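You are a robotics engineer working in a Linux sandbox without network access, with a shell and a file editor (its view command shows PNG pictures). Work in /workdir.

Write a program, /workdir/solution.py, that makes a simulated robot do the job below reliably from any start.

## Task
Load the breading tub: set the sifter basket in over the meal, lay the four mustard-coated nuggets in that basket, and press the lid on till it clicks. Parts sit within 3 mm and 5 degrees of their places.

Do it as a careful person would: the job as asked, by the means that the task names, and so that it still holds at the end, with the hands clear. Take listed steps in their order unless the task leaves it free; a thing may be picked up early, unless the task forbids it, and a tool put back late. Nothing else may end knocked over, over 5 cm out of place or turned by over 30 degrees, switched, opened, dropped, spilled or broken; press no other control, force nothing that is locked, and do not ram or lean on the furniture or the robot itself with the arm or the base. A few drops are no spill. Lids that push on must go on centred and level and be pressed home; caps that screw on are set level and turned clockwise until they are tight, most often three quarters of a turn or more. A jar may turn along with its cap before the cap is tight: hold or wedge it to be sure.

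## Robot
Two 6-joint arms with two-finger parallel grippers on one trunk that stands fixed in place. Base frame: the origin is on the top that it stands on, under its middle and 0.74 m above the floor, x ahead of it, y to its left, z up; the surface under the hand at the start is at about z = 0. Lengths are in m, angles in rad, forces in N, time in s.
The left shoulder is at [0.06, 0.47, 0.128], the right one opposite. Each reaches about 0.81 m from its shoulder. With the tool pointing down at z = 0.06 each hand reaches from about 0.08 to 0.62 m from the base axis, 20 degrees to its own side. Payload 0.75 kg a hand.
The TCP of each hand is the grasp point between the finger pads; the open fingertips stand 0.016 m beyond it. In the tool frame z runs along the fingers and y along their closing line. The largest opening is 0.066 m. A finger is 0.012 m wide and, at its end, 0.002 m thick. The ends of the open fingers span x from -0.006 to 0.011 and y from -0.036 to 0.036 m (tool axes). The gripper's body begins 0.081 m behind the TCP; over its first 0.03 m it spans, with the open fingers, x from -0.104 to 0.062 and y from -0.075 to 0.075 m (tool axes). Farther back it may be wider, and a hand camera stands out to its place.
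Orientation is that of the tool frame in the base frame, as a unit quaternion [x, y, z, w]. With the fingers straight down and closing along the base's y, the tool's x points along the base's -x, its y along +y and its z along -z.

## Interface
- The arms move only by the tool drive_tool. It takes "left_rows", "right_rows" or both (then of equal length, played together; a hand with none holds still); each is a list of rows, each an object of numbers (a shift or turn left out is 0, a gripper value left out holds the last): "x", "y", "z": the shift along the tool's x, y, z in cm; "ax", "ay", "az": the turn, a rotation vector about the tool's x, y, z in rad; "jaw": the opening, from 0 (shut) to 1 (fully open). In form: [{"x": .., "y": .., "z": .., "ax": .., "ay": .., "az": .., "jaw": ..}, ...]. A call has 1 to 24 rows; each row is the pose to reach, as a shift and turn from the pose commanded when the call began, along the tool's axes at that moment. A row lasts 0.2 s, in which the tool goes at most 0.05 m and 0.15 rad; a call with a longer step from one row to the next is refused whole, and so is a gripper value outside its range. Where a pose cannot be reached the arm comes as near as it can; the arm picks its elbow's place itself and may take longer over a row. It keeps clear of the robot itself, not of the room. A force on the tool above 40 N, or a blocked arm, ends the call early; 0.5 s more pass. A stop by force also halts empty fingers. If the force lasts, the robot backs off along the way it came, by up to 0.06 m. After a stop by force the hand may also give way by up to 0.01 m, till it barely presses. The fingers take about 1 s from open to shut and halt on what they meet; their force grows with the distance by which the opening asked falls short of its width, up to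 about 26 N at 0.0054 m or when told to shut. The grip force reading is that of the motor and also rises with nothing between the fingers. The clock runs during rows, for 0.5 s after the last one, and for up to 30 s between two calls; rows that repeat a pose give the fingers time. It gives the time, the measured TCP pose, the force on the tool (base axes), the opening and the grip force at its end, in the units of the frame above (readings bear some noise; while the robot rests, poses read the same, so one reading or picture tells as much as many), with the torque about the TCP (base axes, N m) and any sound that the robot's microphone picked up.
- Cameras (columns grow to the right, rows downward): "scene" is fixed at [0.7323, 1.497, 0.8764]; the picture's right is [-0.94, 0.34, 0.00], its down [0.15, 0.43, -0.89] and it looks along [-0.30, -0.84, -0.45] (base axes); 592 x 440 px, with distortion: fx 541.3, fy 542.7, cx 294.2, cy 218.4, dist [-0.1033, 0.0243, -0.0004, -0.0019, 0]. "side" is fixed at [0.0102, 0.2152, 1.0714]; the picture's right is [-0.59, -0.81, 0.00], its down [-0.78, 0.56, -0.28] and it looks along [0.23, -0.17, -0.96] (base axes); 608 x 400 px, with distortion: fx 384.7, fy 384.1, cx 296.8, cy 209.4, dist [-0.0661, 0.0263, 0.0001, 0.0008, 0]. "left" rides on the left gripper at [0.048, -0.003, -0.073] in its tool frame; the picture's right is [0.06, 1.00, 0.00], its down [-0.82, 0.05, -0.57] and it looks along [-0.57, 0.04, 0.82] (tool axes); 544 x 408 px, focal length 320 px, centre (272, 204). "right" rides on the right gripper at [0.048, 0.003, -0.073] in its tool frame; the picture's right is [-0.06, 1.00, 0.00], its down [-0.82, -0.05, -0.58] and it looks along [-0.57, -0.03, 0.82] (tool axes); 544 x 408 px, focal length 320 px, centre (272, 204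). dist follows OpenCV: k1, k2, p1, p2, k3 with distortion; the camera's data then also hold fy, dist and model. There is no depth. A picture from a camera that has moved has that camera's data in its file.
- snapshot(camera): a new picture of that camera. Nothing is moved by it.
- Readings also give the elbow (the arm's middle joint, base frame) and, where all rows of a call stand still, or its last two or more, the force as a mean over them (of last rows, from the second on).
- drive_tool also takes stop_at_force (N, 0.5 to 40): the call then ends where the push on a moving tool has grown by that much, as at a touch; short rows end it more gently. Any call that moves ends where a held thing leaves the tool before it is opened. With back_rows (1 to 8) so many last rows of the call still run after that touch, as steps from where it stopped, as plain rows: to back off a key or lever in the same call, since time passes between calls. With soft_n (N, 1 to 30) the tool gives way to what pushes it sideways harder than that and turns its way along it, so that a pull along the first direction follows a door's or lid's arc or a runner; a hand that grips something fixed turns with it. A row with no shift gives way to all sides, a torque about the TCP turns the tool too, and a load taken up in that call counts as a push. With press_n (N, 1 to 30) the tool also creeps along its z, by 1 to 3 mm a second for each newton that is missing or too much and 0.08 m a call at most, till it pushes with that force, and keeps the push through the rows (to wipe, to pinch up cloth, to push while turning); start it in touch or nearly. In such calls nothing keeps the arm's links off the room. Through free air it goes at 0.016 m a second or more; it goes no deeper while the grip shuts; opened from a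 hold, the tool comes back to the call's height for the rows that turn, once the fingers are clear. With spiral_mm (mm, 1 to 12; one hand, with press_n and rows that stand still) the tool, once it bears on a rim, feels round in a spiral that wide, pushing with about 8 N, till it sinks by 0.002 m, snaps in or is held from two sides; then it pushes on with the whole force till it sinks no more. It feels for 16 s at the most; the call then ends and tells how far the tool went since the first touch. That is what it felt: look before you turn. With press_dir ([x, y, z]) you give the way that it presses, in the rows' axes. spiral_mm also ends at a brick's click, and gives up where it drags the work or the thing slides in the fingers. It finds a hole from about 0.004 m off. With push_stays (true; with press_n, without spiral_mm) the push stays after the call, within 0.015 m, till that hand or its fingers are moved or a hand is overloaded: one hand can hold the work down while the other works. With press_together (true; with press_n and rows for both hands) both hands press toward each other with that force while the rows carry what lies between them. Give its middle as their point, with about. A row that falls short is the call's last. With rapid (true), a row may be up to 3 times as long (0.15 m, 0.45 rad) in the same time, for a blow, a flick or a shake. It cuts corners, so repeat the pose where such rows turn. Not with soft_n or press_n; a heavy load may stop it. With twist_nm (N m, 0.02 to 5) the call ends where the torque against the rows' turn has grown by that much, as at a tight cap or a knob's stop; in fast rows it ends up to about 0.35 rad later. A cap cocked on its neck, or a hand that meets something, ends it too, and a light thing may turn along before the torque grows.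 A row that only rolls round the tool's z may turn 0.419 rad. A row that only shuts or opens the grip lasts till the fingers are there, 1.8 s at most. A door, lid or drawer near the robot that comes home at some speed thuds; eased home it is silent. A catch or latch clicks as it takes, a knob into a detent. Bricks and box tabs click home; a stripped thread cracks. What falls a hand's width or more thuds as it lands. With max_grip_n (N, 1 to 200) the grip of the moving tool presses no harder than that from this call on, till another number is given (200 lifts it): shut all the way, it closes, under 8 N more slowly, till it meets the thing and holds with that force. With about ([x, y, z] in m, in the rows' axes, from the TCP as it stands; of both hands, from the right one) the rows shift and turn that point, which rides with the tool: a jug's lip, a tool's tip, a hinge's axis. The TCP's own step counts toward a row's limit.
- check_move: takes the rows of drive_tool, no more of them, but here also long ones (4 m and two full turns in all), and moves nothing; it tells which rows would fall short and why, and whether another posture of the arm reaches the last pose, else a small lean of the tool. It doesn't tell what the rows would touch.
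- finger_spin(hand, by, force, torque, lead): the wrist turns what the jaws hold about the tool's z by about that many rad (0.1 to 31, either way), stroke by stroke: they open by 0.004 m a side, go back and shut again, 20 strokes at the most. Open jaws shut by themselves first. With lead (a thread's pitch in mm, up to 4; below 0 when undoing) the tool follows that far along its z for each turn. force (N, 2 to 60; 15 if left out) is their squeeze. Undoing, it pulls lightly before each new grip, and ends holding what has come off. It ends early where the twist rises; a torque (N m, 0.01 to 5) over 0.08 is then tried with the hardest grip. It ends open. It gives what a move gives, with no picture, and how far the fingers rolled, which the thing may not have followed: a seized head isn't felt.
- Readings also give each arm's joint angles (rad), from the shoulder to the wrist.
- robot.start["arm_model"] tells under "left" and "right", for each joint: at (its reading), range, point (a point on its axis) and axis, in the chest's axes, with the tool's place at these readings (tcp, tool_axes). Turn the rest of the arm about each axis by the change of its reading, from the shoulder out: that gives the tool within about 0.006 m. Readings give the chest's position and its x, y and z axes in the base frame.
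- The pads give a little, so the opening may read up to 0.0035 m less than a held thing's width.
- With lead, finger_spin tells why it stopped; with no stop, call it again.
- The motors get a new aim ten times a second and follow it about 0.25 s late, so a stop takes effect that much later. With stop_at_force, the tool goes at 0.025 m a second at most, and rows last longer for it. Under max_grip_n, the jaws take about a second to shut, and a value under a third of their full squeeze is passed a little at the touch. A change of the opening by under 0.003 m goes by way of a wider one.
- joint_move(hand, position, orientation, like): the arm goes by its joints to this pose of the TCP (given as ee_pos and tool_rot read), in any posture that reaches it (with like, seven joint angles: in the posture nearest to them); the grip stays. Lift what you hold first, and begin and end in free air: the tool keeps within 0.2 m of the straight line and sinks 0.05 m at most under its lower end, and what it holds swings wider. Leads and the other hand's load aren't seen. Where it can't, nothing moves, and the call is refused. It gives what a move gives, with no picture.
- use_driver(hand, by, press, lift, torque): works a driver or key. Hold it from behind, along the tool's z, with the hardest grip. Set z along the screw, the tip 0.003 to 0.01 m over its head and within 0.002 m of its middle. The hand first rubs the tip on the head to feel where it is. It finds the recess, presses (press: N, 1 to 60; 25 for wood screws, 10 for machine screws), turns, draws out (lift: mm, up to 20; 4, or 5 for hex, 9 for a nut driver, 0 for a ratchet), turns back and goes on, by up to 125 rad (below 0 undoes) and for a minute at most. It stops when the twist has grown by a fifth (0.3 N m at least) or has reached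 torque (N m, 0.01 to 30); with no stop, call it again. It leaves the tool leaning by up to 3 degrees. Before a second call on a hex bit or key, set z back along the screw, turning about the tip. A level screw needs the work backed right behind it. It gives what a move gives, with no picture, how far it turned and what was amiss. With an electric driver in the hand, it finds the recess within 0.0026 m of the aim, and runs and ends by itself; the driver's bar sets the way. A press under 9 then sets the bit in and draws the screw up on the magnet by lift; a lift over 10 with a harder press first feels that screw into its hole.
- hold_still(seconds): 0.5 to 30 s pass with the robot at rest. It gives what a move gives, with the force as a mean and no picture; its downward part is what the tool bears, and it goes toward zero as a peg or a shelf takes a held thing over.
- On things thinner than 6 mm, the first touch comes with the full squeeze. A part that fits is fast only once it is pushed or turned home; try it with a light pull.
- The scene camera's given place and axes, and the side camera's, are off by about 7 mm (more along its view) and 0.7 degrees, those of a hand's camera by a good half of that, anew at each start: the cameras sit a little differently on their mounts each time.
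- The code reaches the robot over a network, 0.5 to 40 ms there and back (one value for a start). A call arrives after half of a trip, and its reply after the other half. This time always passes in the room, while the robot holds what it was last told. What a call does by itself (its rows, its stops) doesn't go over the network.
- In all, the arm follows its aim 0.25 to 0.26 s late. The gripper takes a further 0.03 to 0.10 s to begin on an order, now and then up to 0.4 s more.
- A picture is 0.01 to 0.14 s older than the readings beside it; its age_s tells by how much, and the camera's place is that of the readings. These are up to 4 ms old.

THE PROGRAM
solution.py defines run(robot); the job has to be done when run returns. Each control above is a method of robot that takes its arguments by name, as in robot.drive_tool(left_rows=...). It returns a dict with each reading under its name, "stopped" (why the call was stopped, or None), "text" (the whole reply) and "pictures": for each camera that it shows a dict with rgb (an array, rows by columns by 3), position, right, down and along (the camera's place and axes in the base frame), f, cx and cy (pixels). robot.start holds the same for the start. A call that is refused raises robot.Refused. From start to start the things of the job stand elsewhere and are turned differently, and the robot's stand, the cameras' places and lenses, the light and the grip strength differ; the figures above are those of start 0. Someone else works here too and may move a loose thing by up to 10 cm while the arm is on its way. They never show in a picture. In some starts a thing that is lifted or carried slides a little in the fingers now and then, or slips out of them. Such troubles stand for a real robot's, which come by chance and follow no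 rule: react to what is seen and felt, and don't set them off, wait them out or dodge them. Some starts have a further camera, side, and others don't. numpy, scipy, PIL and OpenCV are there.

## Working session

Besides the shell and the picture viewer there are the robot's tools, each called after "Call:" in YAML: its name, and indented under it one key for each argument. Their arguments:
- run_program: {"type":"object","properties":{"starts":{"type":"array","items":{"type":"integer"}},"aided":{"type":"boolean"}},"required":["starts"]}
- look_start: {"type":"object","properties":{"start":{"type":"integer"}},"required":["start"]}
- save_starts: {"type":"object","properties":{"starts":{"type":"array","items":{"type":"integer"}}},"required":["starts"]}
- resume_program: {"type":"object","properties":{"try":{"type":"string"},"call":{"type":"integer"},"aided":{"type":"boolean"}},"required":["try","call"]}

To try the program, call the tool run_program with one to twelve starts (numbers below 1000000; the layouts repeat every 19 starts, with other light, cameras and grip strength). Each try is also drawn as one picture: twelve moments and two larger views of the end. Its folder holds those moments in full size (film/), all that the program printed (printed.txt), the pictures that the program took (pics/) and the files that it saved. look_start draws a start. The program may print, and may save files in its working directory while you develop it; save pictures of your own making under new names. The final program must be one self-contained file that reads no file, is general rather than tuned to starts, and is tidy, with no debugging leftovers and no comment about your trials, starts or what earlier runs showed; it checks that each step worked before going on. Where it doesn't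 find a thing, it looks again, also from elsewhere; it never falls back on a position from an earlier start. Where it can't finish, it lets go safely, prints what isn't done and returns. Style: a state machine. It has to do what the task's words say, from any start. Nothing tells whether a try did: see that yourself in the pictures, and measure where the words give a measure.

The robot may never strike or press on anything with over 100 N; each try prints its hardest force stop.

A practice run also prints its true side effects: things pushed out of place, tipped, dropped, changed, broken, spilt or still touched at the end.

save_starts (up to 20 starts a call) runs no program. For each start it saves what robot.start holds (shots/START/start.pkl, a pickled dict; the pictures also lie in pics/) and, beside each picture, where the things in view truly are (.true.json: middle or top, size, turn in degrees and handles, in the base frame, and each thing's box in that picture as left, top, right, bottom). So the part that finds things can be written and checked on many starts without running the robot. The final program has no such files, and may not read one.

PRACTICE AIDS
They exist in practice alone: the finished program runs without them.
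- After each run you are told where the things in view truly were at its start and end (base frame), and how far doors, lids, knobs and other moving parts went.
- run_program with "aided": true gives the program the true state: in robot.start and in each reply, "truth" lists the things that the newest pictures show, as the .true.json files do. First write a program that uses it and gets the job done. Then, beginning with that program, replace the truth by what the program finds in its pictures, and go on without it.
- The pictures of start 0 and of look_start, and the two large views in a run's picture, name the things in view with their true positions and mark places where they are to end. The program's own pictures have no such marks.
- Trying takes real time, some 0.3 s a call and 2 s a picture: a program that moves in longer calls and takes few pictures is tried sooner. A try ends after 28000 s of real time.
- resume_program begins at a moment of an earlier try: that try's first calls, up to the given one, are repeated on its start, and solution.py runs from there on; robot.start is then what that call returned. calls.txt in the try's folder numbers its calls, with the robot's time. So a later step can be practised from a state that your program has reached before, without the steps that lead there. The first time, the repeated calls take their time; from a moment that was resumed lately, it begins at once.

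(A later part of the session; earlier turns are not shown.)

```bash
            clear = min(room(spot + 0.005 * UP), beyond_rim(spot, self.dish) if self.dish else 1.0) - radius
            far = max(apart(spot, self.rig.other(arm).shoulder) - 0.5, 0)
            spots.append((far - 8 * min(clear, 0.025), position, frame))
        for _, position, frame in sorted(spots, key=lambda spot: spot[0]):
            if arm.reaches(position, frame, 0.02) and arm.reaches(at_height(position, CARRY_Z), frame):
                break
        self.park(self.rig.other(arm))
        self.travel(arm, position + 0.035 * UP, frame)
        arm.lower(position, frame)
        foot = at_height(position + frame @ self.load.middle, 0.0)
        if kind is NUGGET:
            self.loose.insert(0, Spot(foot, 0.0, 1.0))
        else:
            self.parts[kind] = Pose(foot)
            self.inside.discard(kind)
        self.let_go(min(arm.width + 0.02, OPENING))

    def hand_over(self):
        self.put_down()
        return State.ASSESS

    def recover(self):
        """Get both hands into free air, then go on with the load if it is still held."""
        if self.load and not self.load.held:
            self.load = None
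        for arm in self.rig.arms:
            loaded = self.load and self.load.arm is arm
            if loaded and self.load.kind in self.inside:
                self.let_go(self.load.width + 0.016)
            elif not loaded and arm.width < OPENING - 0.002:
                arm.grip(min(arm.width + 0.012, OPENING))
            self.rise(arm)
            arm.reset_aim()
            if not (self.load and self.load.arm is arm):
                arm.grip(OPENING)
        if self.load is None:
            return State.ASSESS
        return {NUGGET: State.LAY_NUGGET, BASKET: State.SET_BASKET, LID: State.SET_LID}[self.load.kind]

    def give_up(self):
        undone = [step for step, done in (("set the basket in the tub", BASKET in self.inside),
                                          (f"lay {NUGGETS - len(self.laid)} more nugget(s) in it", len(self.laid) >= NUGGETS),
                                          ("press the lid on", self.clicked)) if not done]
        print("Not done:", "; ".join(undone) or "check the result")
        if self.load and self.load.held:
            self.put_down()
        return State.WITHDRAW

    def withdraw(self):
        for arm in self.rig.arms:
            self.park(arm)
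        return State.END


def run(robot):
    job, state, visits = Job(robot), State.GET_READY, Counter()
    while state is not State.END:
        visits[state] += 1
        if visits[state] > (40 if state is State.ASSESS else 14):
            state = State.GIVE_UP
        try:
            state = getattr(job, state.name.lower())()
        except Setback as setback:
            print(f"{state.name}: {setback}")
            state = State.END if state in (State.GIVE_UP, State.WITHDRAW) else State.RECOVER
E
sed -i 's/^import itertools$/import itertools\nimport re\nfrom collections import Counter/; s/^from dataclasses import dataclass, field$/from dataclasses import dataclass, field\nfrom enum import Enum/' src/00_head.py
cat > dev/hook.py <<'E'


# ================= development hook
import pickle, sys, time as _time
np.set_printoptions(precision=1,suppress=True,linewidth=200)
LOG=[]; TRUTH={}; NUG=[]; NAMES={'tub':'breading tub','basket':'sifter basket','lid':'breading tub lid'}; TAG=['']; JOB=[]; VERB=1
def mm(v): return np.round(np.asarray(v)*1000,1)
def say(*a): print('   [%d]'%(len(LOG)-1),*a)
def note_truth(r):
    NUG[:]=[t for t in r.get('truth') or [] if 'nugget' in t['name']]
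    for t in r.get('truth') or []:
        if 'nugget' not in t['name']: TRUTH[t['name']]=t
def true_foot(name):
    t=TRUTH.get(NAMES[name]); return at_height(t['centre'],t['foot_top_z'][0]) if t else np.full(3,np.nan)
def trel(name): return ('true',mm(true_foot(name)-true_foot('tub')),TRUTH.get(NAMES[name],{}).get('tilt')) if TRUTH else ()
def install(job):
    rig=job.rig; robot=rig.robot; note_truth(robot.start); snap=robot.snapshot; JOB[:]=[job]
    def snapshot(camera):
        r=snap(camera=camera); note_truth(r)
        arm=getattr(rig,camera,None); f=sys._getframe(2); names=[]
        while f and len(names)<3: names.append(f.f_code.co_name); f=f.f_back
        LOG.append(dict(cam=camera,shot=r['pictures'][camera],truth=r.get('truth'),tag=TAG[0]+' '+names[0],last={k:v for k,v in rig.reply.items() if k not in('pictures','arm_model')},mount=arm and arm.mount,load=job.load and (job.load.arm.name,job.load.middle.copy(),job.load.axes.copy()),tub=job.tub,parts={k.name:v for k,v in job.parts.items()}))
        return r
    robot.snapshot=snapshot
def wrap_(owner,name,after):
    g=globals() if owner is None else None
    f=g[name] if g else getattr(owner,name)
    def w(*a,**k):
        r=f(*a,**k); after(r,*a,**k); return r
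    if g: g[name]=w
    else: setattr(owner,name,w)
wrap_(Job,'__init__',lambda r,job,robot: install(job))
def _state(name):
    f=getattr(Job,name)
    def w(job):
        TAG[0]=name; print(name.upper(),'t=%.0f'%job.rig.reply['time'],'cpu %.0f'%_time.process_time()); return f(job)
    setattr(Job,name,w)
for _s in State:
    if _s is not State.END: _state(_s.name.lower())
def _tub(r,job,*a):
    if not r: return say('no tub')
    say('tub',mm(job.tub.foot),'%.2f'%job.tub.score,[s.name for s in job.inside],*((mm(job.basket_offset()[0]),'tilt %.1f'%np.degrees(job.basket_offset()[1]),*trel('basket'),'laid',['%.0f@%.0f s%.2f'%(norm(n.foot[:2])*1e3,np.degrees(bearing(n.foot)),n.score) for n in job.laid]) if BASKET in job.inside and BASKET in job.parts else ()))
wrap_(Job,'read_tub',_tub)
def _round(r,pic,shape,near,half=0):
    job=JOB[0]; c=sys._getframe(2).f_code.co_name
    if c=='servo' and r: say(shape.name,'seen',mm((r.foot-job.tub.foot)@job.tub.frame),'tilt %.1f s%.2f'%(np.degrees(angle_between(r.axis,job.tub.axis)),r.score),*trel(shape.name))
    elif c!='read_tub': say(c,shape.name,*((mm(r.foot),'tilt %.1f s%.2f n%d'%(np.degrees(r.tilt),r.score,r.count)) if r else ('none',)))
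wrap_(None,'find_round',_round)
wrap_(None,'find_nuggets',lambda r,*a,**k: sys._getframe(2).f_code.co_name!='nuggets_in' and say(sys._getframe(2).f_code.co_name,['%s %.0f s%.2f'%(mm(n.foot[:2]),np.degrees(n.heading),n.score) for n in r]))
wrap_(None,'find_dish',lambda r,*a,**k: say('dish',r and ('%s %.0f s%.2f'%(mm(r.foot[:2]),np.degrees(r.heading),r.score))))
def _way(w):
    if w is None: return 'none'
    h,l=heading_and_lean(w.frame); return '%s head %.0f lean %s open %.0f clear %.1f cost %.1f'%(mm(w.position),np.degrees(h),np.degrees(l),w.opening*1e3,w.clearance*1e3,w.cost)
wrap_(Job,'choose_grasp',lambda r,*a: say('grasp',r[0].name,_way(r[1])))
wrap_(Job,'choose_place',lambda r,*a: say('place',_way(r)))
wrap_(Arm,'lower',lambda r,arm,p,f: say('lower',arm.name,'short',mm(r),'miss',mm(arm.position-p),arm.reading('wrist_force')))
wrap_(Arm,'grip',lambda r,arm,o,**k: o==0 and say('grip',arm.name,mm(arm.width),arm.reading('gripper_force')))
def _call(r,rig,control,**k):
    if r.get('heard') or r.get('stopped'): say('heard',r.get('heard'),'stopped',r.get('stopped'))
    if TAG[0]=='press_lid' and JOB[0].load: a=JOB[0].load.arm; say('press',mm(a.position),a.reading('wrist_force'))
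wrap_(Rig,'call',_call)
_run=run
def run(robot):
    try: _run(robot)
    finally: pickle.dump([{k:(dict(v.__dict__) if isinstance(v,Pose) else {a:dict(b.__dict__) for a,b in v.items()} if k=='parts' else v) for k,v in e.items()} for e in LOG],open('log.pkl','wb'))
E
./mk.sh dev/hook.py && python -m pyflakes solution.py 2>/dev/null | head; wc -l src/*.py
```

```text
   20 src/00_head.py
   64 src/10_geom.py
  230 src/20_arm.py
  290 src/30_vision.py
  105 src/35_food.py
  146 src/40_plan.py
  567 src/50_job.py
 1422 total
```

Call:
run_program:
  starts: [25]
  aided: true

```text
start 25: the program ran to its end; ended at 869 s after 524 calls; force stops 0; side effects: none; picture: runs/012_start25/film.png
truly, at the start (base frame, m): breading tub middle [0.309, -0.082, 0.046], turned 3.0 degrees; sifter basket middle [0.246, 0.191, 0.032], turned -173.0 degrees; mustard-coated catfish nugget middle [0.153, 0.033, 0.011], turned -15.0 degrees; mustard-coated catfish nugget middle [0.236, -0.29, 0.016], turned 50.0 degrees; mustard-coated catfish nugget middle [0.309, -0.261, 0.016], turned 16.0 degrees; mustard-coated catfish nugget middle [0.178, -0.388, 0.011], turned 17.0 degrees; breading tub lid middle [0.285, 0.46, 0.028], turned 61.0 degrees; green drying board middle [0.304, 0.327, 0.004], turned -89.0 degrees; square glass dish middle [0.305, -0.305, 0.014], turned -90.0 degrees; breading tub leaflet middle [0.552, 0.058, 0.133], turned -90.0 degrees
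truly, at the end (base frame, m): breading tub middle [0.313, -0.08, 0.046], turned 5.0 degrees; sifter basket middle [0.313, -0.08, 0.062], turned -177.0 degrees; mustard-coated catfish nugget middle [0.361, -0.077, 0.053], turned -123.0 degrees; mustard-coated catfish nugget middle [0.32, -0.124, 0.053], turned 161.0 degrees; mustard-coated catfish nugget middle [0.307, -0.036, 0.053], turned -34.0 degrees; mustard-coated catfish nugget middle [0.275, -0.081, 0.053], turned -73.0 degrees; breading tub lid middle [0.313, -0.08, 0.104], turned 2.0 degrees; green drying board middle [0.304, 0.327, 0.004], turned -89.0 degrees; square glass dish middle [0.305, -0.305, 0.014], turned -90.0 degrees; breading tub leaflet middle [0.552, 0.058, 0.133], turned -90.0 degrees
4] tilt 0.2 s0.77 true [-1.  2. 46.] 0
   [114] basket seen [ 0.8 -0.4 40.7] tilt 0.2 s0.75 true [ 0.  0. 41.] 0
   [115] basket seen [ 0.3 -0.3 38.3] tilt 0.3 s0.73 true [ 0.  0. 38.] 0
ASSESS t=779 cpu 231
   [116] tub [316.8 -74.9  -2.2] 0.93 ['basket'] [-0.2  0.4 -2. ] tilt 0.1 true [ 0.  0. 38.] 0 laid ['47@7 s1.16', '45@103 s1.03', '45@-77 s0.95', '39@-174 s0.93']
TAKE_LID t=785 cpu 232
   [117] take_round lid [288.1 452.7   8.6] tilt 2.8 s1.00 n84
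   [118] take_round lid [286.5 455.8  12.2] tilt 2.3 s1.00 n74
   [119] take_round lid [285.6 457.9  10.8] tilt 2.2 s1.00 n66
   [119] lower left short 0.0 miss [0.2 0.3 0.5] [0.3 0.8 1.3]
   [119] grip left 31.7 26.2
SET_LID t=804 cpu 233
   [120] tub [319.6 -75.7   5.5] 0.54 ['basket'] [ 0.2  1.5 -1.8] tilt 0.1 true [ 0.  0. 38.] 0 laid ['44@104 s0.96', '44@4 s0.93', '42@-76 s0.88', '37@-177 s0.71']
   [121] lid seen [  9.9  12.2 125.5] tilt 2.2 s0.85 true [ 11.   9. 122.] 3
   [122] lid seen [  2.6   0.  105.5] tilt 0.5 s0.89 true [  2.  -1. 105.] 1
   [123] lid seen [  0.4  -0.1 107.2] tilt 0.1 s0.89 true [  1.  -1. 108.] 0
   [124] lid seen [  0.3   0.  102.6] tilt 0.3 s0.94 true [  0.  -1. 102.] 1
   [125] lid seen [-1.3 -0.7 94.9] tilt 0.1 s0.93 true [-1. -2. 95.] 0
   [126] lid seen [-0.9 -2.2 98.2] tilt 0.3 s0.95 true [-1. -3. 98.] 1
   [127] lid seen [-2.  -1.5 96.4] tilt 0.1 s0.93 true [-2. -3. 97.] 0
   [128] lid seen [-2.  -0.8 96.9] tilt 0.1 s0.94 true [-2. -2. 97.] 0
   [129] lid seen [-2.5  0.4 93.7] tilt 0.3 s0.96 true [-2.  0. 94.] 0
   [130] lid seen [-0.3 -2.5 97.6] tilt 0.3 s0.92 true [ 0. -3. 97.] 1
   [131] lid seen [ 0.3 -1.1 96.8] tilt 0.2 s0.93 true [ 0. -2. 97.] 0
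   [132] lid seen [ 0.1 -0.4 86.4] tilt 1.7 s0.94 true [ 1.  0. 84.] 1
   [133] lid seen [ 0.6 -0.6 84.5] tilt 0.5 s0.92 true [ 1.  0. 85.] 0
PRESS_LID t=839 cpu 240
   [133] press [312.  -85.  121.4] [ 2.9 -8.9  2.5]
   [133] press [312.  -85.  121.3] [ 1.4 -3.4  2.1]
   [133] press [311.8 -84.9 121.2] [ 0.5 -3.   5.9]
   [133] press [311.7 -84.9 121.1] [ 3.1 -9.3 13.4]
   [133] press [311.5 -84.7 121. ] [ 1.1 -2.2 12.3]
   [133] press [311.6 -84.1 120.9] [ 0.3 -2.8 16. ]
   [133] heard snap stopped None
   [133] press [311.4 -84.5 120.4] [ 2.8 -6.  20.7]
   [133] press [311.2 -83.  120.1] [-2.4  3.5 -7.1]
ASSESS t=854 cpu 240
   [134] tub [317.8 -74.7   0. ] 0.00 ['basket', 'lid'] [-0.1  1.2  3.6] tilt 3.5 true [ 0.  0. 38.] 0 laid ['44@104 s0.96', '44@4 s0.93', '42@-76 s0.88', '37@-177 s0.71']
WITHDRAW t=861 cpu 245
```

```bash
cd /workdir && cut -c1-190 runs/012_start25/printed.txt | head -185
```

```text
GET_READY t=0 cpu 2
ASSESS t=7 cpu 2
   [2] tub [313.7 -72.6   0.6] 0.85 []
ASSESS t=11 cpu 3
   [3] tub [314.8 -76.   -1.5] 0.99 []
TAKE_BASKET t=13 cpu 3
   [4] take_round basket [243.9 178.3   6.4] tilt 2.0 s0.98 n583
   [5] take_round basket [243.3 181.1  11.9] tilt 2.4 s0.88 n395
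   [6] take_round basket [244.5 182.9  10.9] tilt 2.4 s0.77 n357
   [6] lower left short 0.0 miss [ 0.  -0.   0.2] [1.4 0.5 2.7]
   [6] grip left 20.9 25.9
SET_BASKET t=34 cpu 4
   [7] tub [315.1 -77.    5.9] 0.73 []
   [8] basket seen [  8.   14.2 118.6] tilt 2.0 s0.88 true [  8.  11. 117.] 2
   [9] basket seen [  5.3  -3.8 105. ] tilt 0.7 s0.91 true [  5.  -5. 106.] 1
   [10] basket seen [ -1.8   1.6 101.5] tilt 0.9 s0.90 true [ -2.   0. 102.] 1
   [11] basket seen [  0.4  -1.4 108.5] tilt 0.2 s0.90 true [  0.  -3. 110.] 0
   [12] basket seen [-0.5 -1.7 70.6] tilt 0.3 s0.85 true [-1. -3. 72.] 0
   [13] basket seen [-1.2 -1.3 54. ] tilt 0.3 s0.90 true [-2. -3. 56.] 0
   [14] basket seen [ 0.4 -0.9 46.8] tilt 0.2 s0.89 true [ 0. -3. 49.] 0
   [15] basket seen [ 0.4 -0.8 40.9] tilt 0.1 s0.89 true [ 0. -3. 43.] 0
   [16] basket seen [ 0.6 -0.8 40. ] tilt 0.2 s0.90 true [ 0. -2. 42.] 0
ASSESS t=69 cpu 9
   [17] tub [312.4 -76.6  -2.5] 0.94 ['basket'] [-1.1 -1.7 -2. ] tilt 0.1 true [-1. -2. 38.] 0 laid []
TAKE_BASKET t=76 cpu 10
   [18] take_round basket [313.8 -79.2  36.4] tilt 3.0 s0.90 n441
   [19] take_round basket [311.3 -79.2  36. ] tilt 2.8 s0.80 n372
   [19] lower right short 0.0 miss [1.1 0.5 1. ] [0.6 0.7 2.5]
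   [19] grip right 21.5 26.2
SET_BASKET t=90 cpu 10
   [20] bring_to_tub basket [306.1 -96.8  46.7] tilt 2.5 s0.95 n502
   [21] basket seen [-1.3 -4.1 36.4] tilt 0.3 s0.95 true [-1. -4. 38.] 0
   [22] basket seen [ 0.9  1.6 54.9] tilt 0.1 s0.94 true [ 1.  2. 56.] 0
   [23] basket seen [-0.1 -0.5 47. ] tilt 0.1 s0.94 true [ 0.  0. 48.] 0
   [24] basket seen [-0.1 -0.2 41. ] tilt 0.3 s0.94 true [ 0.  0. 42.] 0
   [25] basket seen [ 0.3  1.9 39.3] tilt 0.4 s0.93 true [ 1.  2. 40.] 0
   [26] basket seen [-1.6  1.1 37.7] tilt 0.4 s0.94 true [-1.  1. 39.] 0
   [27] basket seen [-0.4  0.5 38.3] tilt 0.4 s0.96 true [ 0.  1. 39.] 0
ASSESS t=108 cpu 13
   [28] tub [312.1 -76.4  -2.3] 0.91 ['basket'] [ 0.2  0.9 -2. ] tilt 0.1 true [ 1.  0. 38.] 0 laid []
TAKE_NUGGET t=114 cpu 14
   [29] nuggets_outside ['[ 239.  -293.5] 150 s1.47', '[ 309.5 -259. ] 105 s1.09']
   [29] dish [ 309.5 -304. ] 4 s0.72
   [30] nuggets_outside ['[ 241.  -286.5] 145 s1.48', '[ 313.  -250.5] 110 s1.24']
   [30] dish [ 313. -297.] 4 s0.83
   [30] grasp right [ 251.7 -293.3   25.5] head -24 lean [-0.  0.] open 56 clear 9.3 cost 1.8
   [31] take_nugget ['[ 241.  -289.5] 145 s1.38']
   [32] take_nugget ['[ 238.  -289.5] 145 s1.22']
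   [32] lower right short 0.0 miss [1.6 0.2 0.4] [1.6 0.  2.6]
   [32] grip right 34.4 10.2
LAY_NUGGET t=145 cpu 21
   [33] check_held_nugget ['[-1. -2.] 155 s0.77']
   [33] place [ 12.1 -29.9  25.8] head 85 lean [-0.  0.] open 45 clear 7.3 cost 0.6
   [34] check_held_nugget ['[-1.  0.] -165 s0.93']
   [34] lay_nugget basket [310.9 -77.7  34.1] tilt 2.2 s0.70 n243
   [34] place [ 13.3 -31.9  25.8] head 85 lean [-0.  0.] open 45 clear 4.6 cost 2.2
   [35] check_held_nugget ['[0. 1.] -5 s0.89']
   [35] lay_nugget basket [308.9 -77.8  34.7] tilt 2.2 s0.61 n228
   [35] place [ 12.3 -31.7  25.8] head 85 lean [-0.  0.] open 45 clear 5.0 cost 1.8
   [36] check_held_nugget ['[1. 0.] 5 s0.92']
   [36] lay_nugget basket [308.8 -77.4  34.8] tilt 2.2 s0.63 n231
   [36] place [ 12.6 -30.7  25.8] head 85 lean [-0.  0.] open 45 clear 4.6 cost 2.2
   [36] lower right short 0.0 miss [ 0.1  0.6 -0.2] [2.5 1.1 6.3]
ASSESS t=179 cpu 34
   [37] tub [313.1 -75.7  -2.4] 0.98 ['basket'] [ 0.1  0.8 -2. ] tilt 0.0 true [ 1.  0. 38.] 0 laid ['44@-78 s0.94']
TAKE_NUGGET t=181 cpu 35
   [38] nuggets_outside ['[ 312.5 -258. ] 105 s1.27']
   [38] dish [ 314.  -304.5] 5 s0.70
   [38] grasp right [ 313.1 -260.1   26.6] head 105 lean [-2.5  9.4] open 66 clear 23.1 cost 0.5
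   [39] take_nugget ['[ 312.5 -262. ] 105 s1.10']
   [40] take_nugget ['[ 309.5 -261. ] 105 s1.04']
   [40] lower right short 0.0 miss [-0.   0.3  0.4] [0.4 0.  2.4]
   [40] grip right 33.8 12.8
LAY_NUGGET t=207 cpu 39
   [41] check_held_nugget ['[-1.  0.] 0 s0.96']
   [41] place [-9.3 44.5 29. ] head 60 lean [1.9 3.4] open 45 clear 5.4 cost 1.6
   [42] check_held_nugget ['[ 0. -1.] -5 s0.94']
   [42] lay_nugget basket [316.1 -75.4  35.5] tilt 2.7 s0.76 n190
   [42] place [-9.9 43.5 29. ] head 60 lean [1.9 3.4] open 44 clear 5.6 cost 1.5
   [43] check_held_nugget ['[-1.  1.] 5 s0.94']
   [43] lay_nugget basket [314.2 -75.5  35.8] tilt 2.6 s0.69 n166
   [43] place [-8.5 43.8 28.9] head 60 lean [1.9 3.4] open 44 clear 6.0 cost 1.2
   [44] check_held_nugget ['[0. 0.] -5 s0.96']
   [44] lay_nugget basket [314.1 -75.5  35.7] tilt 2.5 s0.69 n160
   [44] place [-8.5 43.8 28.9] head 60 lean [2.  3.4] open 44 clear 6.0 cost 1.2
   [44] lower right short 0.0 miss [-0.8 -0.8 -0.6] [-0.8 -1.7  1.9]
ASSESS t=232 cpu 47
   [45] tub [314.  -75.7  -1.2] 0.95 ['basket'] [ 0.2  1.  -2. ] tilt 0.0 true [ 0.  0. 38.] 0 laid ['44@102 s1.08', '44@-78 s0.94']
TAKE_NUGGET t=234 cpu 48
   [46] nuggets_outside []
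   [46] dish [ 309.5 -304. ] 4 s0.67
   [47] nuggets_outside ['[310.5 -12. ] 45 s1.04', '[ 330.  -115.5] -120 s0.79']
   [47] dish [336.   13.5] 5 s0.36
   [48] nuggets_outside ['[ 316.5 -100.5] 75 s0.93', '[154.5  22.5] 60 s0.69']
   [48] dish [549. -27.] 3 s0.22
   [49] nuggets_outside ['[146.5  22.5] 75 s1.83']
   [49] dish None
   [49] grasp right [145.9  22.3  20.5] head 86 lean [-0.  0.] open 66 clear 8.4 cost 0.7
   [50] take_nugget ['[153.5  40.5] 80 s1.20']
   [51] take_nugget ['[152.5  38.5] 80 s1.15']
   [51] lower right short 0.0 miss [-0.5 -0.2  0.4] [0.  0.8 2.3]
   [51] grip right 33.6 12.8
LAY_NUGGET t=286 cpu 60
   [52] check_held_nugget ['[ 1. -3.] -5 s0.97']
   [52] place [43.8 11.7 27.7] head -25 lean [3.7 5.8] open 45 clear 6.3 cost 1.5
   [53] check_held_nugget ['[-2.  1.] -5 s0.93']
   [53] lay_nugget basket [314.5 -79.9  33.4] tilt 2.5 s0.76 n158
   [53] place [44.2 10.5 26.2] head -25 lean [-0.  0.] open 44 clear 5.7 cost 1.6
   [54] check_held_nugget ['[1. 1.] 5 s0.92']
   [54] lay_nugget basket [312.1 -79.5  33.7] tilt 2.2 s0.66 n129
   [54] place [44.3 10.6 26.2] head -25 lean [-0.  0.] open 44 clear 5.7 cost 1.6
   [55] check_held_nugget ['[-1.  0.] -5 s0.92']
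   [55] lay_nugget basket [311.7 -79.7  33.8] tilt 1.8 s0.61 n116
   [55] place [45.2 10.1 26.2] head -25 lean [-0.  0.] open 44 clear 5.7 cost 1.6
   [55] lower right short 0.0 miss [0.4 0.4 5. ] [ 1.9  3.7 13. ]
ASSESS t=316 cpu 69
   [56] tub [317.6 -74.   -2.3] 0.98 ['basket'] [ 0.1  0.9 -2. ] tilt 0.1 true [ 0.  1. 38.] 0 laid ['47@7 s1.15', '44@103 s1.09', '44@-77 s0.94']
TAKE_NUGGET t=321 cpu 70
   [57] nuggets_outside []
   [57] dish [ 309.5 -304. ] 4 s0.72
   [58] nuggets_outside ['[313.5 -10.5] 60 s1.03', '[382.5 -57. ] -180 s0.98', '[ 334.5 -105. ] 90 s0.82', '[351.  -40.5] 30 s0.58']
   [58] dish [336.   13.5] 5 s0.32
   [59] nuggets_outside ['[ 327. -102.] -90 s0.87']
   [59] dish None
   [60] nuggets_outside []
   [60] dish None
   [61] nuggets_outside []
   [61] dish [ 298.  -317.5] 4 s0.28
   [62] nuggets_outside ['[292. -15.] -135 s1.07', '[ 316.  -109.5] -105 s0.98', '[352. -57.] -45 s0.79']
   [62] dish [ 316. -309.] 4 s0.31
   [63] nuggets_outside ['[385.  -30.5] 165 s1.21', '[317.5  19. ] 60 s1.16', '[ 191.5 -377. ] 105 s1.05', '[344.5 -72.5] -90 s0.83']
   [63] dish [ 314.5 -288.5] 4 s0.70
   [64] nuggets_outside ['[ 184.5 -388. ] 110 s1.84']
   [64] dish [ 307.5 -295. ] 4 s0.82
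   [64] grasp right [ 187.  -387.1   20.5] head 20 lean [-0.  0.] open 66 clear 9.5 cost 4.2
   [65] take_nugget ['[ 184.5 -390. ] 110 s1.08']
   [66] take_nugget []
TAKE_NUGGET: the nugget isn't where it was
RECOVER t=374 cpu 91
ASSESS t=380 cpu 91
   [67] tub [319.  -74.7  -1.4] 0.96 ['basket'] [ 0.1  0.9 -1.8] tilt 0.1 true [ 0.  1. 38.] 0 laid ['47@7 s1.17', '44@103 s1.08', '44@-76 s0.96']
TAKE_NUGGET t=384 cpu 92
   [68] nuggets_outside ['[ 153.5 -309. ] 120 s1.41']
   [68] dish [ 308.  -295.5] 4 s0.70
   [68] grasp right [ 153.7 -309.3   20.5] head 120 lean [-0.  0.] open 56 clear 8.0 cost 0.4
   [69] take_nugget ['[ 159.5 -302. ] 120 s1.09']
   [70] take_nugget ['[ 156.5 -302. ] 123 s1.04']
   [70] lower right short 0.0 miss [ 0.4  0.9 -0.3] [-1.1  1.8  1.8]
   [70] grip right 33.8 12.8
LAY_NUGGET t=413 cpu 96
   [71] check_held_nugget ['[ 2. -1.] 0 s0.86']
   [71] place [-47.  -10.5  26.6] head 30 lean [3.8 5.8] open 45 clear 4.4 cost 2.7
   [72] check_held_nugget ['[ 0. -1.] -5 s0.75']
   [72] lay_nugget basket [317.2 -72.   37.2] tilt 2.5 s0.59 n221
   [72] place [-47.   -8.8  24.5] head 30 lean [-0.  0.] open 45 clear 4.0 cost 2.8
   [73] check_held_nugget ['[-1.  3.] 5 s0.73']
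   [73] lay_nugget basket none
ASSESS t=434 cpu 104
   [74] tub [310.6 -91.8   5.7] 0.66 ['basket'] [ 0.4 -0.3 -1.5] tilt 0.1 true [ 0.  1. 38.] 0 laid ['46@6 s1.10', '45@100 s1.03']
LAY_NUGGET: the basket isn't where it was
RECOVER t=439 cpu 108
LAY_NUGGET t=445 cpu 108
   [75] check_held_nugget ['[ 0. -2.] -5 s0.79']
   [75] place [  4.4 -46.8  26.6] head 80 lean [3.8 5.7] open 45 clear 4.4 cost 2.7
   [76] check_held_nugget ['[-5.  1.] -170 s0.80']
   [76] lay_nugget basket [314.2 -76.   35.3] tilt 2.7 s0.64 n241
   [76] place [  7.4 -42.9  24.5] head 80 lean [-0.  0.] open 45 clear 4.3 cost 2.5
   [77] check_held_nugget ['[0. 3.] -15 s0.75']
   [77] lay_nugget basket none
ASSESS t=472 cpu 119
   [78] tub [310.3 -91.8   5.7] 0.67 ['basket'] [ 0.4 -0.3 -1.6] tilt 0.2 true [ 0.  1. 38.] 0 laid ['46@6 s1.10', '45@100 s1.02', '44@-77 s0.56']
LAY_NUGGET: the basket isn't where it was
RECOVER t=477 cpu 124
LAY_NUGGET t=484 cpu 124
   [79] check_held_nugget ['[-3. -2.] -175 s0.80']
   [79] place [-44.5  -6.3  24.5] head -10 lean [-0.  0.] open 45 clear 4.9 cost 2.2
   [80] check_held_nugget ['[ 1. -2.] -5 s0.82']
   [80] lay_nugget basket [316.  -71.8  36.6] tilt 2.1 s0.66 n222
   [80] place [-44.9  -4.1  24.5] head -10 lean [-0.  0.] open 45 clear 4.3 cost 2.7
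   [81] check_held_nugget ['[ 1. -1.] -5 s0.88']
   [81] lay_nugget basket none
ASSESS t=510 cpu 133
   [82] tub [311.  -92.    5.8] 0.61 ['basket'] [ 0.4 -0.4 -1.4] tilt 0.1 true [ 0.  1. 38.] 0 laid ['46@6 s1.11', '45@100 s1.06', '44@-77 s0.55']
LAY_NUGGET: the basket isn't where it was
RECOVER t=514 cpu 134
```

View /workdir/runs/012_start25/film.png

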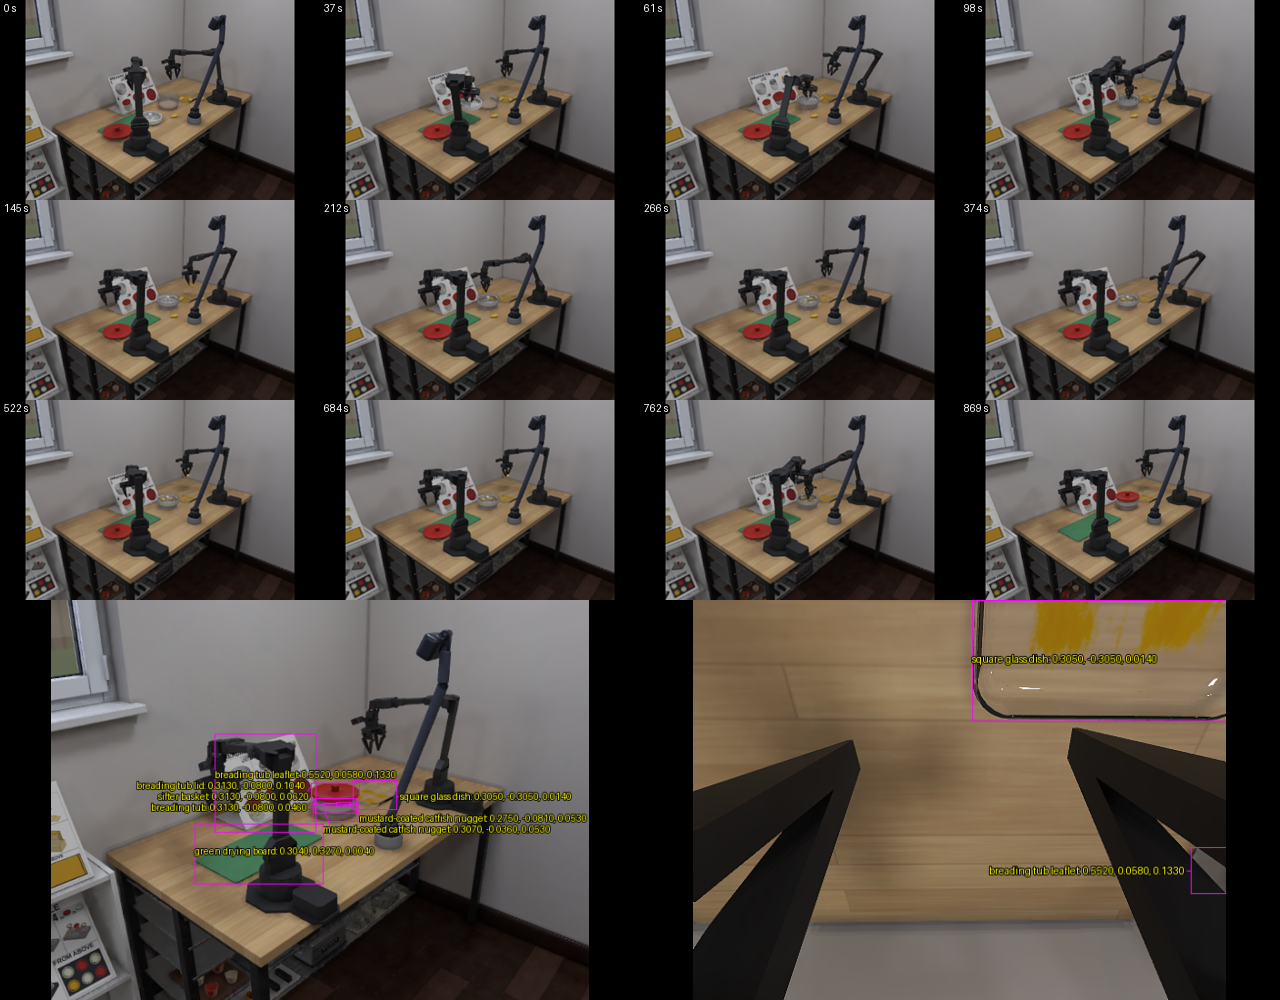

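```bash
cd /workdir; cat mk.sh; wc -l src/*; cat src/00_head.py src/10_geom.py src/20_arm.py
```

```text
#!/bin/bash
cd /workdir; cat src/*.py "$@" > solution.py; python -m py_compile solution.py
   20 src/00_head.py
   64 src/10_geom.py
  230 src/20_arm.py
  290 src/30_vision.py
  105 src/35_food.py
  146 src/40_plan.py
  567 src/50_job.py
 1422 total
"""Load the breading tub: basket in, four nuggets in the basket, lid pressed on.

The arms' readings lie some millimetres and degrees off the truth, so all fine work is
measured in the hand cameras, relative to the fingers or to the tub. One hand carries a round
part while the other hand's camera watches it go in.
"""
import copy
import itertools
import re
from collections import Counter
from dataclasses import dataclass, field
from enum import Enum

import cv2
import numpy as np
from scipy import ndimage, signal
from scipy.spatial.transform import Rotation

UP = np.array([0.0, 0.0, 1.0])


class Setback(Exception):
    """A step went wrong in a way that calls for a fresh look and another try."""


# ---------------------------------------------------------------- geometry

def turn(vector):
    return Rotation.from_rotvec(vector).as_matrix()


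def turn_vector(matrix):
    return Rotation.from_matrix(matrix).as_rotvec()


def norm(vector):
    return float(np.linalg.norm(vector))


def unit(vector):
    return np.asarray(vector, float) / max(norm(vector), 1e-12)


def wrap(angle):
    return (angle + np.pi) % (2 * np.pi) - np.pi


def level(angle):
    """The horizontal unit vector with this compass angle."""
    return np.array([np.cos(angle), np.sin(angle), 0.0])


def bearing(vector):
    return float(np.arctan2(vector[1], vector[0]))


def at_height(point, z):
    return np.array([point[0], point[1], z])


def apart(a, b):
    """Horizontal distance."""
    return norm(np.asarray(a)[:2] - np.asarray(b)[:2])


def angle_between(a, b):
    return float(np.arctan2(norm(np.cross(a, b)), np.dot(a, b)))


def aligning(a, b):
    """The least rotation that takes direction a to direction b."""
    return turn(unit(np.cross(a, b)) * angle_between(a, b))


def tool_frame(heading, lean=(0.0, 0.0)):
    """Tool axes with the camera looking toward heading; lean swings the fingers that way (rad)."""
    return turn([lean[1], -lean[0], 0.0]) @ turn(UP * heading) @ np.diag([-1.0, 1.0, -1.0])


def heading_and_lean(frame):
    swing = aligning(-UP, frame[:, 2])
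    vector = turn_vector(swing)
    return bearing(-(swing.T @ frame)[:, 0]), np.array([-vector[1], vector[0]])


# ---------------------------------------------------------------- arms

JOINTS = [0, 1, 3, 4, 5, 6]           # the moving ones among an arm's seven readings
FLANGE = np.array([[0.0, 0.0, 1.0], [0.0, 1.0, 0.0], [-1.0, 0.0, 0.0]])
STIFFNESS = 180 * np.array([1, 1, 1, 0.4, 0.4, 0.4])   # N m / rad
OPENING = 0.066


class Arm:
    """One arm. Its joints stick within a band round their aim, so each is aimed past its goal."""

    def __init__(self, rig, name):
        self.rig, self.name = rig, name
        model = rig.robot.start["arm_model"][name]
        points = np.array(model["point"])
        self.shoulder = points[1] + rig.robot.start["chest position"]
        self.side = np.sign(model["axis"][0][2])
        self.upper = norm(points[3] - points[1])
        self.fore = norm(points[5] - points[3])
        self.hand = norm(model["tcp"] - points[5])
        rise = np.arctan2((points[3] - points[1])[2],
                          (points[3] - points[1]) @ level(self.side * model["at"][0]))
        self.crook = np.pi / 2 - model["at"][1] - rise
        self.limits = np.array(model["range"])[JOINTS] + [0.06, -0.06]
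        self.limits[4, 0] = 0.2       # stay off the wrist's singular pose
        self.learnt = np.zeros((2, 6))
        self.aim = self.joints - self.band(self.joints).mean(0)
        self.mounts = []              # sightings of the camera's offset from its given place

    def reading(self, key):
        return np.array(self.rig.reply[f"{self.name}_{key}"], float)

    @property
    def position(self):
        return self.reading("ee_pos")

    @property
    def frame(self):
        return Rotation.from_quat(self.reading("tool_rot")).as_matrix()

    @property
    def joints(self):
        return self.reading("joint angles")[JOINTS]

    @property
    def width(self):
        return float(self.reading("width"))

    @property
    def mount(self):
        return np.median(self.mounts, 0) if self.mounts else np.zeros(3)

    def look(self):
        shot = self.rig.robot.snapshot(camera=self.name)["pictures"][self.name]
        if len(self.mounts) < 3 and self.width > OPENING - 0.001:
            offset = camera_offset(Picture(shot), self.position, self.frame, self.width)
            self.mounts += [] if offset is None else [offset]
        return Picture(shot, self.mount)

    def azimuth(self, point):
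        return bearing(point - self.shoulder)

    def forward(self, q):
        rise = np.pi / 2 - self.crook - q[1]
        slope = np.pi / 2 - q[1] - q[2]
        out = level(self.side * q[0])
        wrist = (self.shoulder + self.upper * (np.cos(rise) * out + np.sin(rise) * UP)
                 + self.fore * (np.cos(slope) * out + np.sin(slope) * UP))
        frame = (Rotation.from_euler("ZY", [self.side * q[0], -slope]) * Rotation.from_euler(
            "XYX", [self.side * q[3], q[4], self.side * q[5]])).as_matrix() @ FLANGE
        return wrist + self.hand * frame[:, 2], frame

    def inverse(self, position, frame, spare=0.004):
        """Joint angles for a pose, or None if it isn't in reach with this much to spare."""
        span = position - self.hand * frame[:, 2] - self.shoulder
        length = norm(span)
        if not 0.1 + spare < length < self.upper + self.fore - spare:
            return None
        lift = np.arccos((self.upper**2 + length**2 - self.fore**2) / (2 * self.upper * length))
        inner = np.arccos((self.upper**2 + self.fore**2 - length**2) / (2 * self.upper * self.fore))
        rise = np.arctan2(span[2], norm(span[:2])) + lift
        slope = rise + inner - np.pi
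        forearm = Rotation.from_euler("ZY", [bearing(span), -slope]).as_matrix()
        a, b, c = Rotation.from_matrix(forearm.T @ frame @ FLANGE.T).as_euler("XYX")
        q = np.array([self.side * bearing(span), np.pi / 2 - self.crook - rise,
                      rise - slope + self.crook, self.side * a, b, self.side * c])
        inside = np.all(q > self.limits[:, 0] + 5 * spare) and np.all(q < self.limits[:, 1] - 5 * spare)
        return q if inside and abs(a) < 1.7 else None

    def reaches(self, position, frame, spare=0.012):
        return self.inverse(position, frame, spare) is not None

    def nearest(self, position, frame):
        """The point in reach that is nearest to position, toward the shoulder or away from it."""
        for step in sorted(np.arange(-0.2, 0.2, 0.004), key=abs):
            point = position + step * level(self.azimuth(position))
            if self.reaches(point, frame, 0.006):
                return point
        return position

    def band(self, q):
        """How far each joint rests from its aim after rising (row 0) and after falling (row 1)."""
        elbow = self.upper * np.sin(q[1] + self.crook)
        hand = self.hand * np.sin(q[1] + q[2] + q[4])
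        rising = [-5, 2 + 25 * elbow, 2, -3, -4 + 35 * hand, -6]
        falling = [5, 18 + 80 * elbow + 30 * hand, 20 + 60 * hand, 3, 70 * hand, 6]
        return np.array([rising, falling]) / 1000 + self.learnt

    def rows(self, poses):
        start, axes = self.forward(self.aim)
        steps = [[*(axes.T @ (position - start) * 100), *turn_vector(axes.T @ frame)] for position, frame in poses]
        return [dict(zip(("x", "y", "z", "ax", "ay", "az"), map(float, step))) for step in steps]

    def drive(self, aims, jaw=None, **options):
        """Run one row for each set of joint aims; returns why it was stopped, if it was."""
        rows = self.rows(map(self.forward, aims))
        if jaw is not None:
            rows = [dict(row, jaw=float(np.clip(jaw / OPENING, 0, 1))) for row in rows]
        stopped = self.rig.call("drive_tool", **{f"{self.name}_rows": rows}, **options)["stopped"]
        self.aim = aims[-1]
        if stopped:
            self.aim = self.joints - self.band(self.joints).mean(0)
        return stopped

    def route(self, position, frame, speed):
        """Joint angles along a straight line, eased at both ends; the wrist rolls the free way."""
        ends = []
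        for point, axes in ((self.position, self.frame), (position, frame)):
            heading, lean = heading_and_lean(axes)
            wrist = point - self.hand * axes[:, 2]
            ends.append(np.r_[point, self.azimuth(wrist) + wrap(heading - self.azimuth(wrist)), lean])
        change = ends[1] - ends[0]
        count = 1 + int(np.ceil(max(norm(change[:3]) / (speed * 0.2), norm(change[3:]) / 0.1)))
        steps = np.minimum(np.minimum(np.arange(1, count + 2), np.arange(count + 1, 0, -1)), 2.0)
        path = []
        for share in np.cumsum(steps) / steps.sum():
            way = ends[0] + share * change
            path.append(self.inverse(way[:3], tool_frame(way[3], way[4:]), 0.002))
        if path[-1] is None:
            raise Setback(f"the {self.name} hand can't reach {np.round(position, 3)}")
        return [q for q in path if q is not None]

    def follow(self, path, jaw=None, learn=True, **options):
        """Lead the joints along a path, each aimed beyond it by its friction."""
        for first in range(0, len(path), 10):
            before = self.joints
            q, aim, aims, way = before, self.aim, [], np.zeros(6)
            for goal in path[first:first + 10]:
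                moves = np.abs(goal - q) > 0.0008
                way = np.where(moves, np.sign(goal - q), way)
                band = self.band(goal)
                ahead = np.where(moves, goal - np.where(way > 0, band[0], band[1]), aim)
                (p0, r0), (p1, r1) = self.forward(aim), self.forward(ahead)
                parts = int(np.ceil(max(norm(p1 - p0) / 0.045, norm(turn_vector(r0.T @ r1)) / 0.135, 0.1)))
                aims += [aim + (ahead - aim) * (i + 1) / parts for i in range(parts)]
                q, aim = np.where(moves, goal, q), ahead
            for i in range(0, len(aims), 24):
                stopped = self.drive(aims[i:i + 24], jaw, **options)
                if stopped:
                    return stopped
            if learn:
                miss = np.clip(self.joints - q, -0.012, 0.012)
                self.learnt[0] += np.where(way > 0, 0.8 * miss, 0)
                self.learnt[1] += np.where(way < 0, 0.8 * miss, 0)
        return None

    def move(self, position, frame=None, speed=0.16, jaw=None, within=None):
        """Go straight through free air; with within, correct until the reading is that near."""
        frame = self.frame if frame is None else frame
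        for _ in range(5 if within else 1):
            stopped = self.follow(self.route(position, frame, speed), jaw)
            miss = self.position - position
            if stopped or norm(miss) > 0.03:
                raise Setback(f"the {self.name} hand was stopped ({stopped or 'fell short'})")
            if within and norm(miss * [1, 1, 0.5]) < within:
                break

    def lower(self, position, frame):
        """Go down in short steps; returns how far above position the hand met something, or 0."""
        start = self.position
        count = int(np.ceil(norm(position - start) / 0.011))
        for step in range(1, count + 1):
            goal = start + (position - start) * step / count
            stopped = self.follow(self.route(goal, frame, 0.04), learn=False)
            if stopped:
                raise Setback(f"the {self.name} hand was stopped ({stopped})")
            if self.position[2] > goal[2] + 0.0055:
                return self.position[2] - position[2]
        return 0.0

    def pushing_down(self):
        """The change of the joints' aims that adds about one newton of push, straight down."""
        height = self.forward(self.joints)[0][2]
        return np.array([height - self.forward(self.joints + step)[0][2] for step in np.eye(6) * 1e-4]) / 1e-4 / STIFFNESS

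    def allows(self, poses):
        """Whether the robot would follow these poses without meeting itself."""
        reply = self.rig.robot.check_move(**{f"{self.name}_rows": self.rows(poses)})
        return "every row is in reach" in reply["text"]

    def grip(self, opening, **options):
        self.drive([self.aim] * 3, opening, **options)

    def reset_aim(self):
        """In free air, after a stop: give the arm an absolute aim, so that it is known again."""
        position, frame = self.forward(self.aim)
        self.rig.call("joint_move", hand=self.name, position=position.tolist(),
                      orientation=Rotation.from_matrix(frame).as_quat().tolist(),
                      like=np.insert(self.aim, 2, 0.0).tolist())


class Rig:
    """The robot with its newest readings."""

    def __init__(self, robot):
        self.robot, self.reply = robot, robot.start
        self.left, self.right = Arm(self, "left"), Arm(self, "right")
        self.arms = (self.left, self.right)

    def call(self, control, **arguments):
        try:
            self.reply = getattr(self.robot, control)(**arguments)
        except self.robot.Refused as refusal:
            raise Setback(f"{control} was refused: {refusal}") from refusal
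        return self.reply

    def other(self, arm):
        return self.right if arm is self.left else self.left
```

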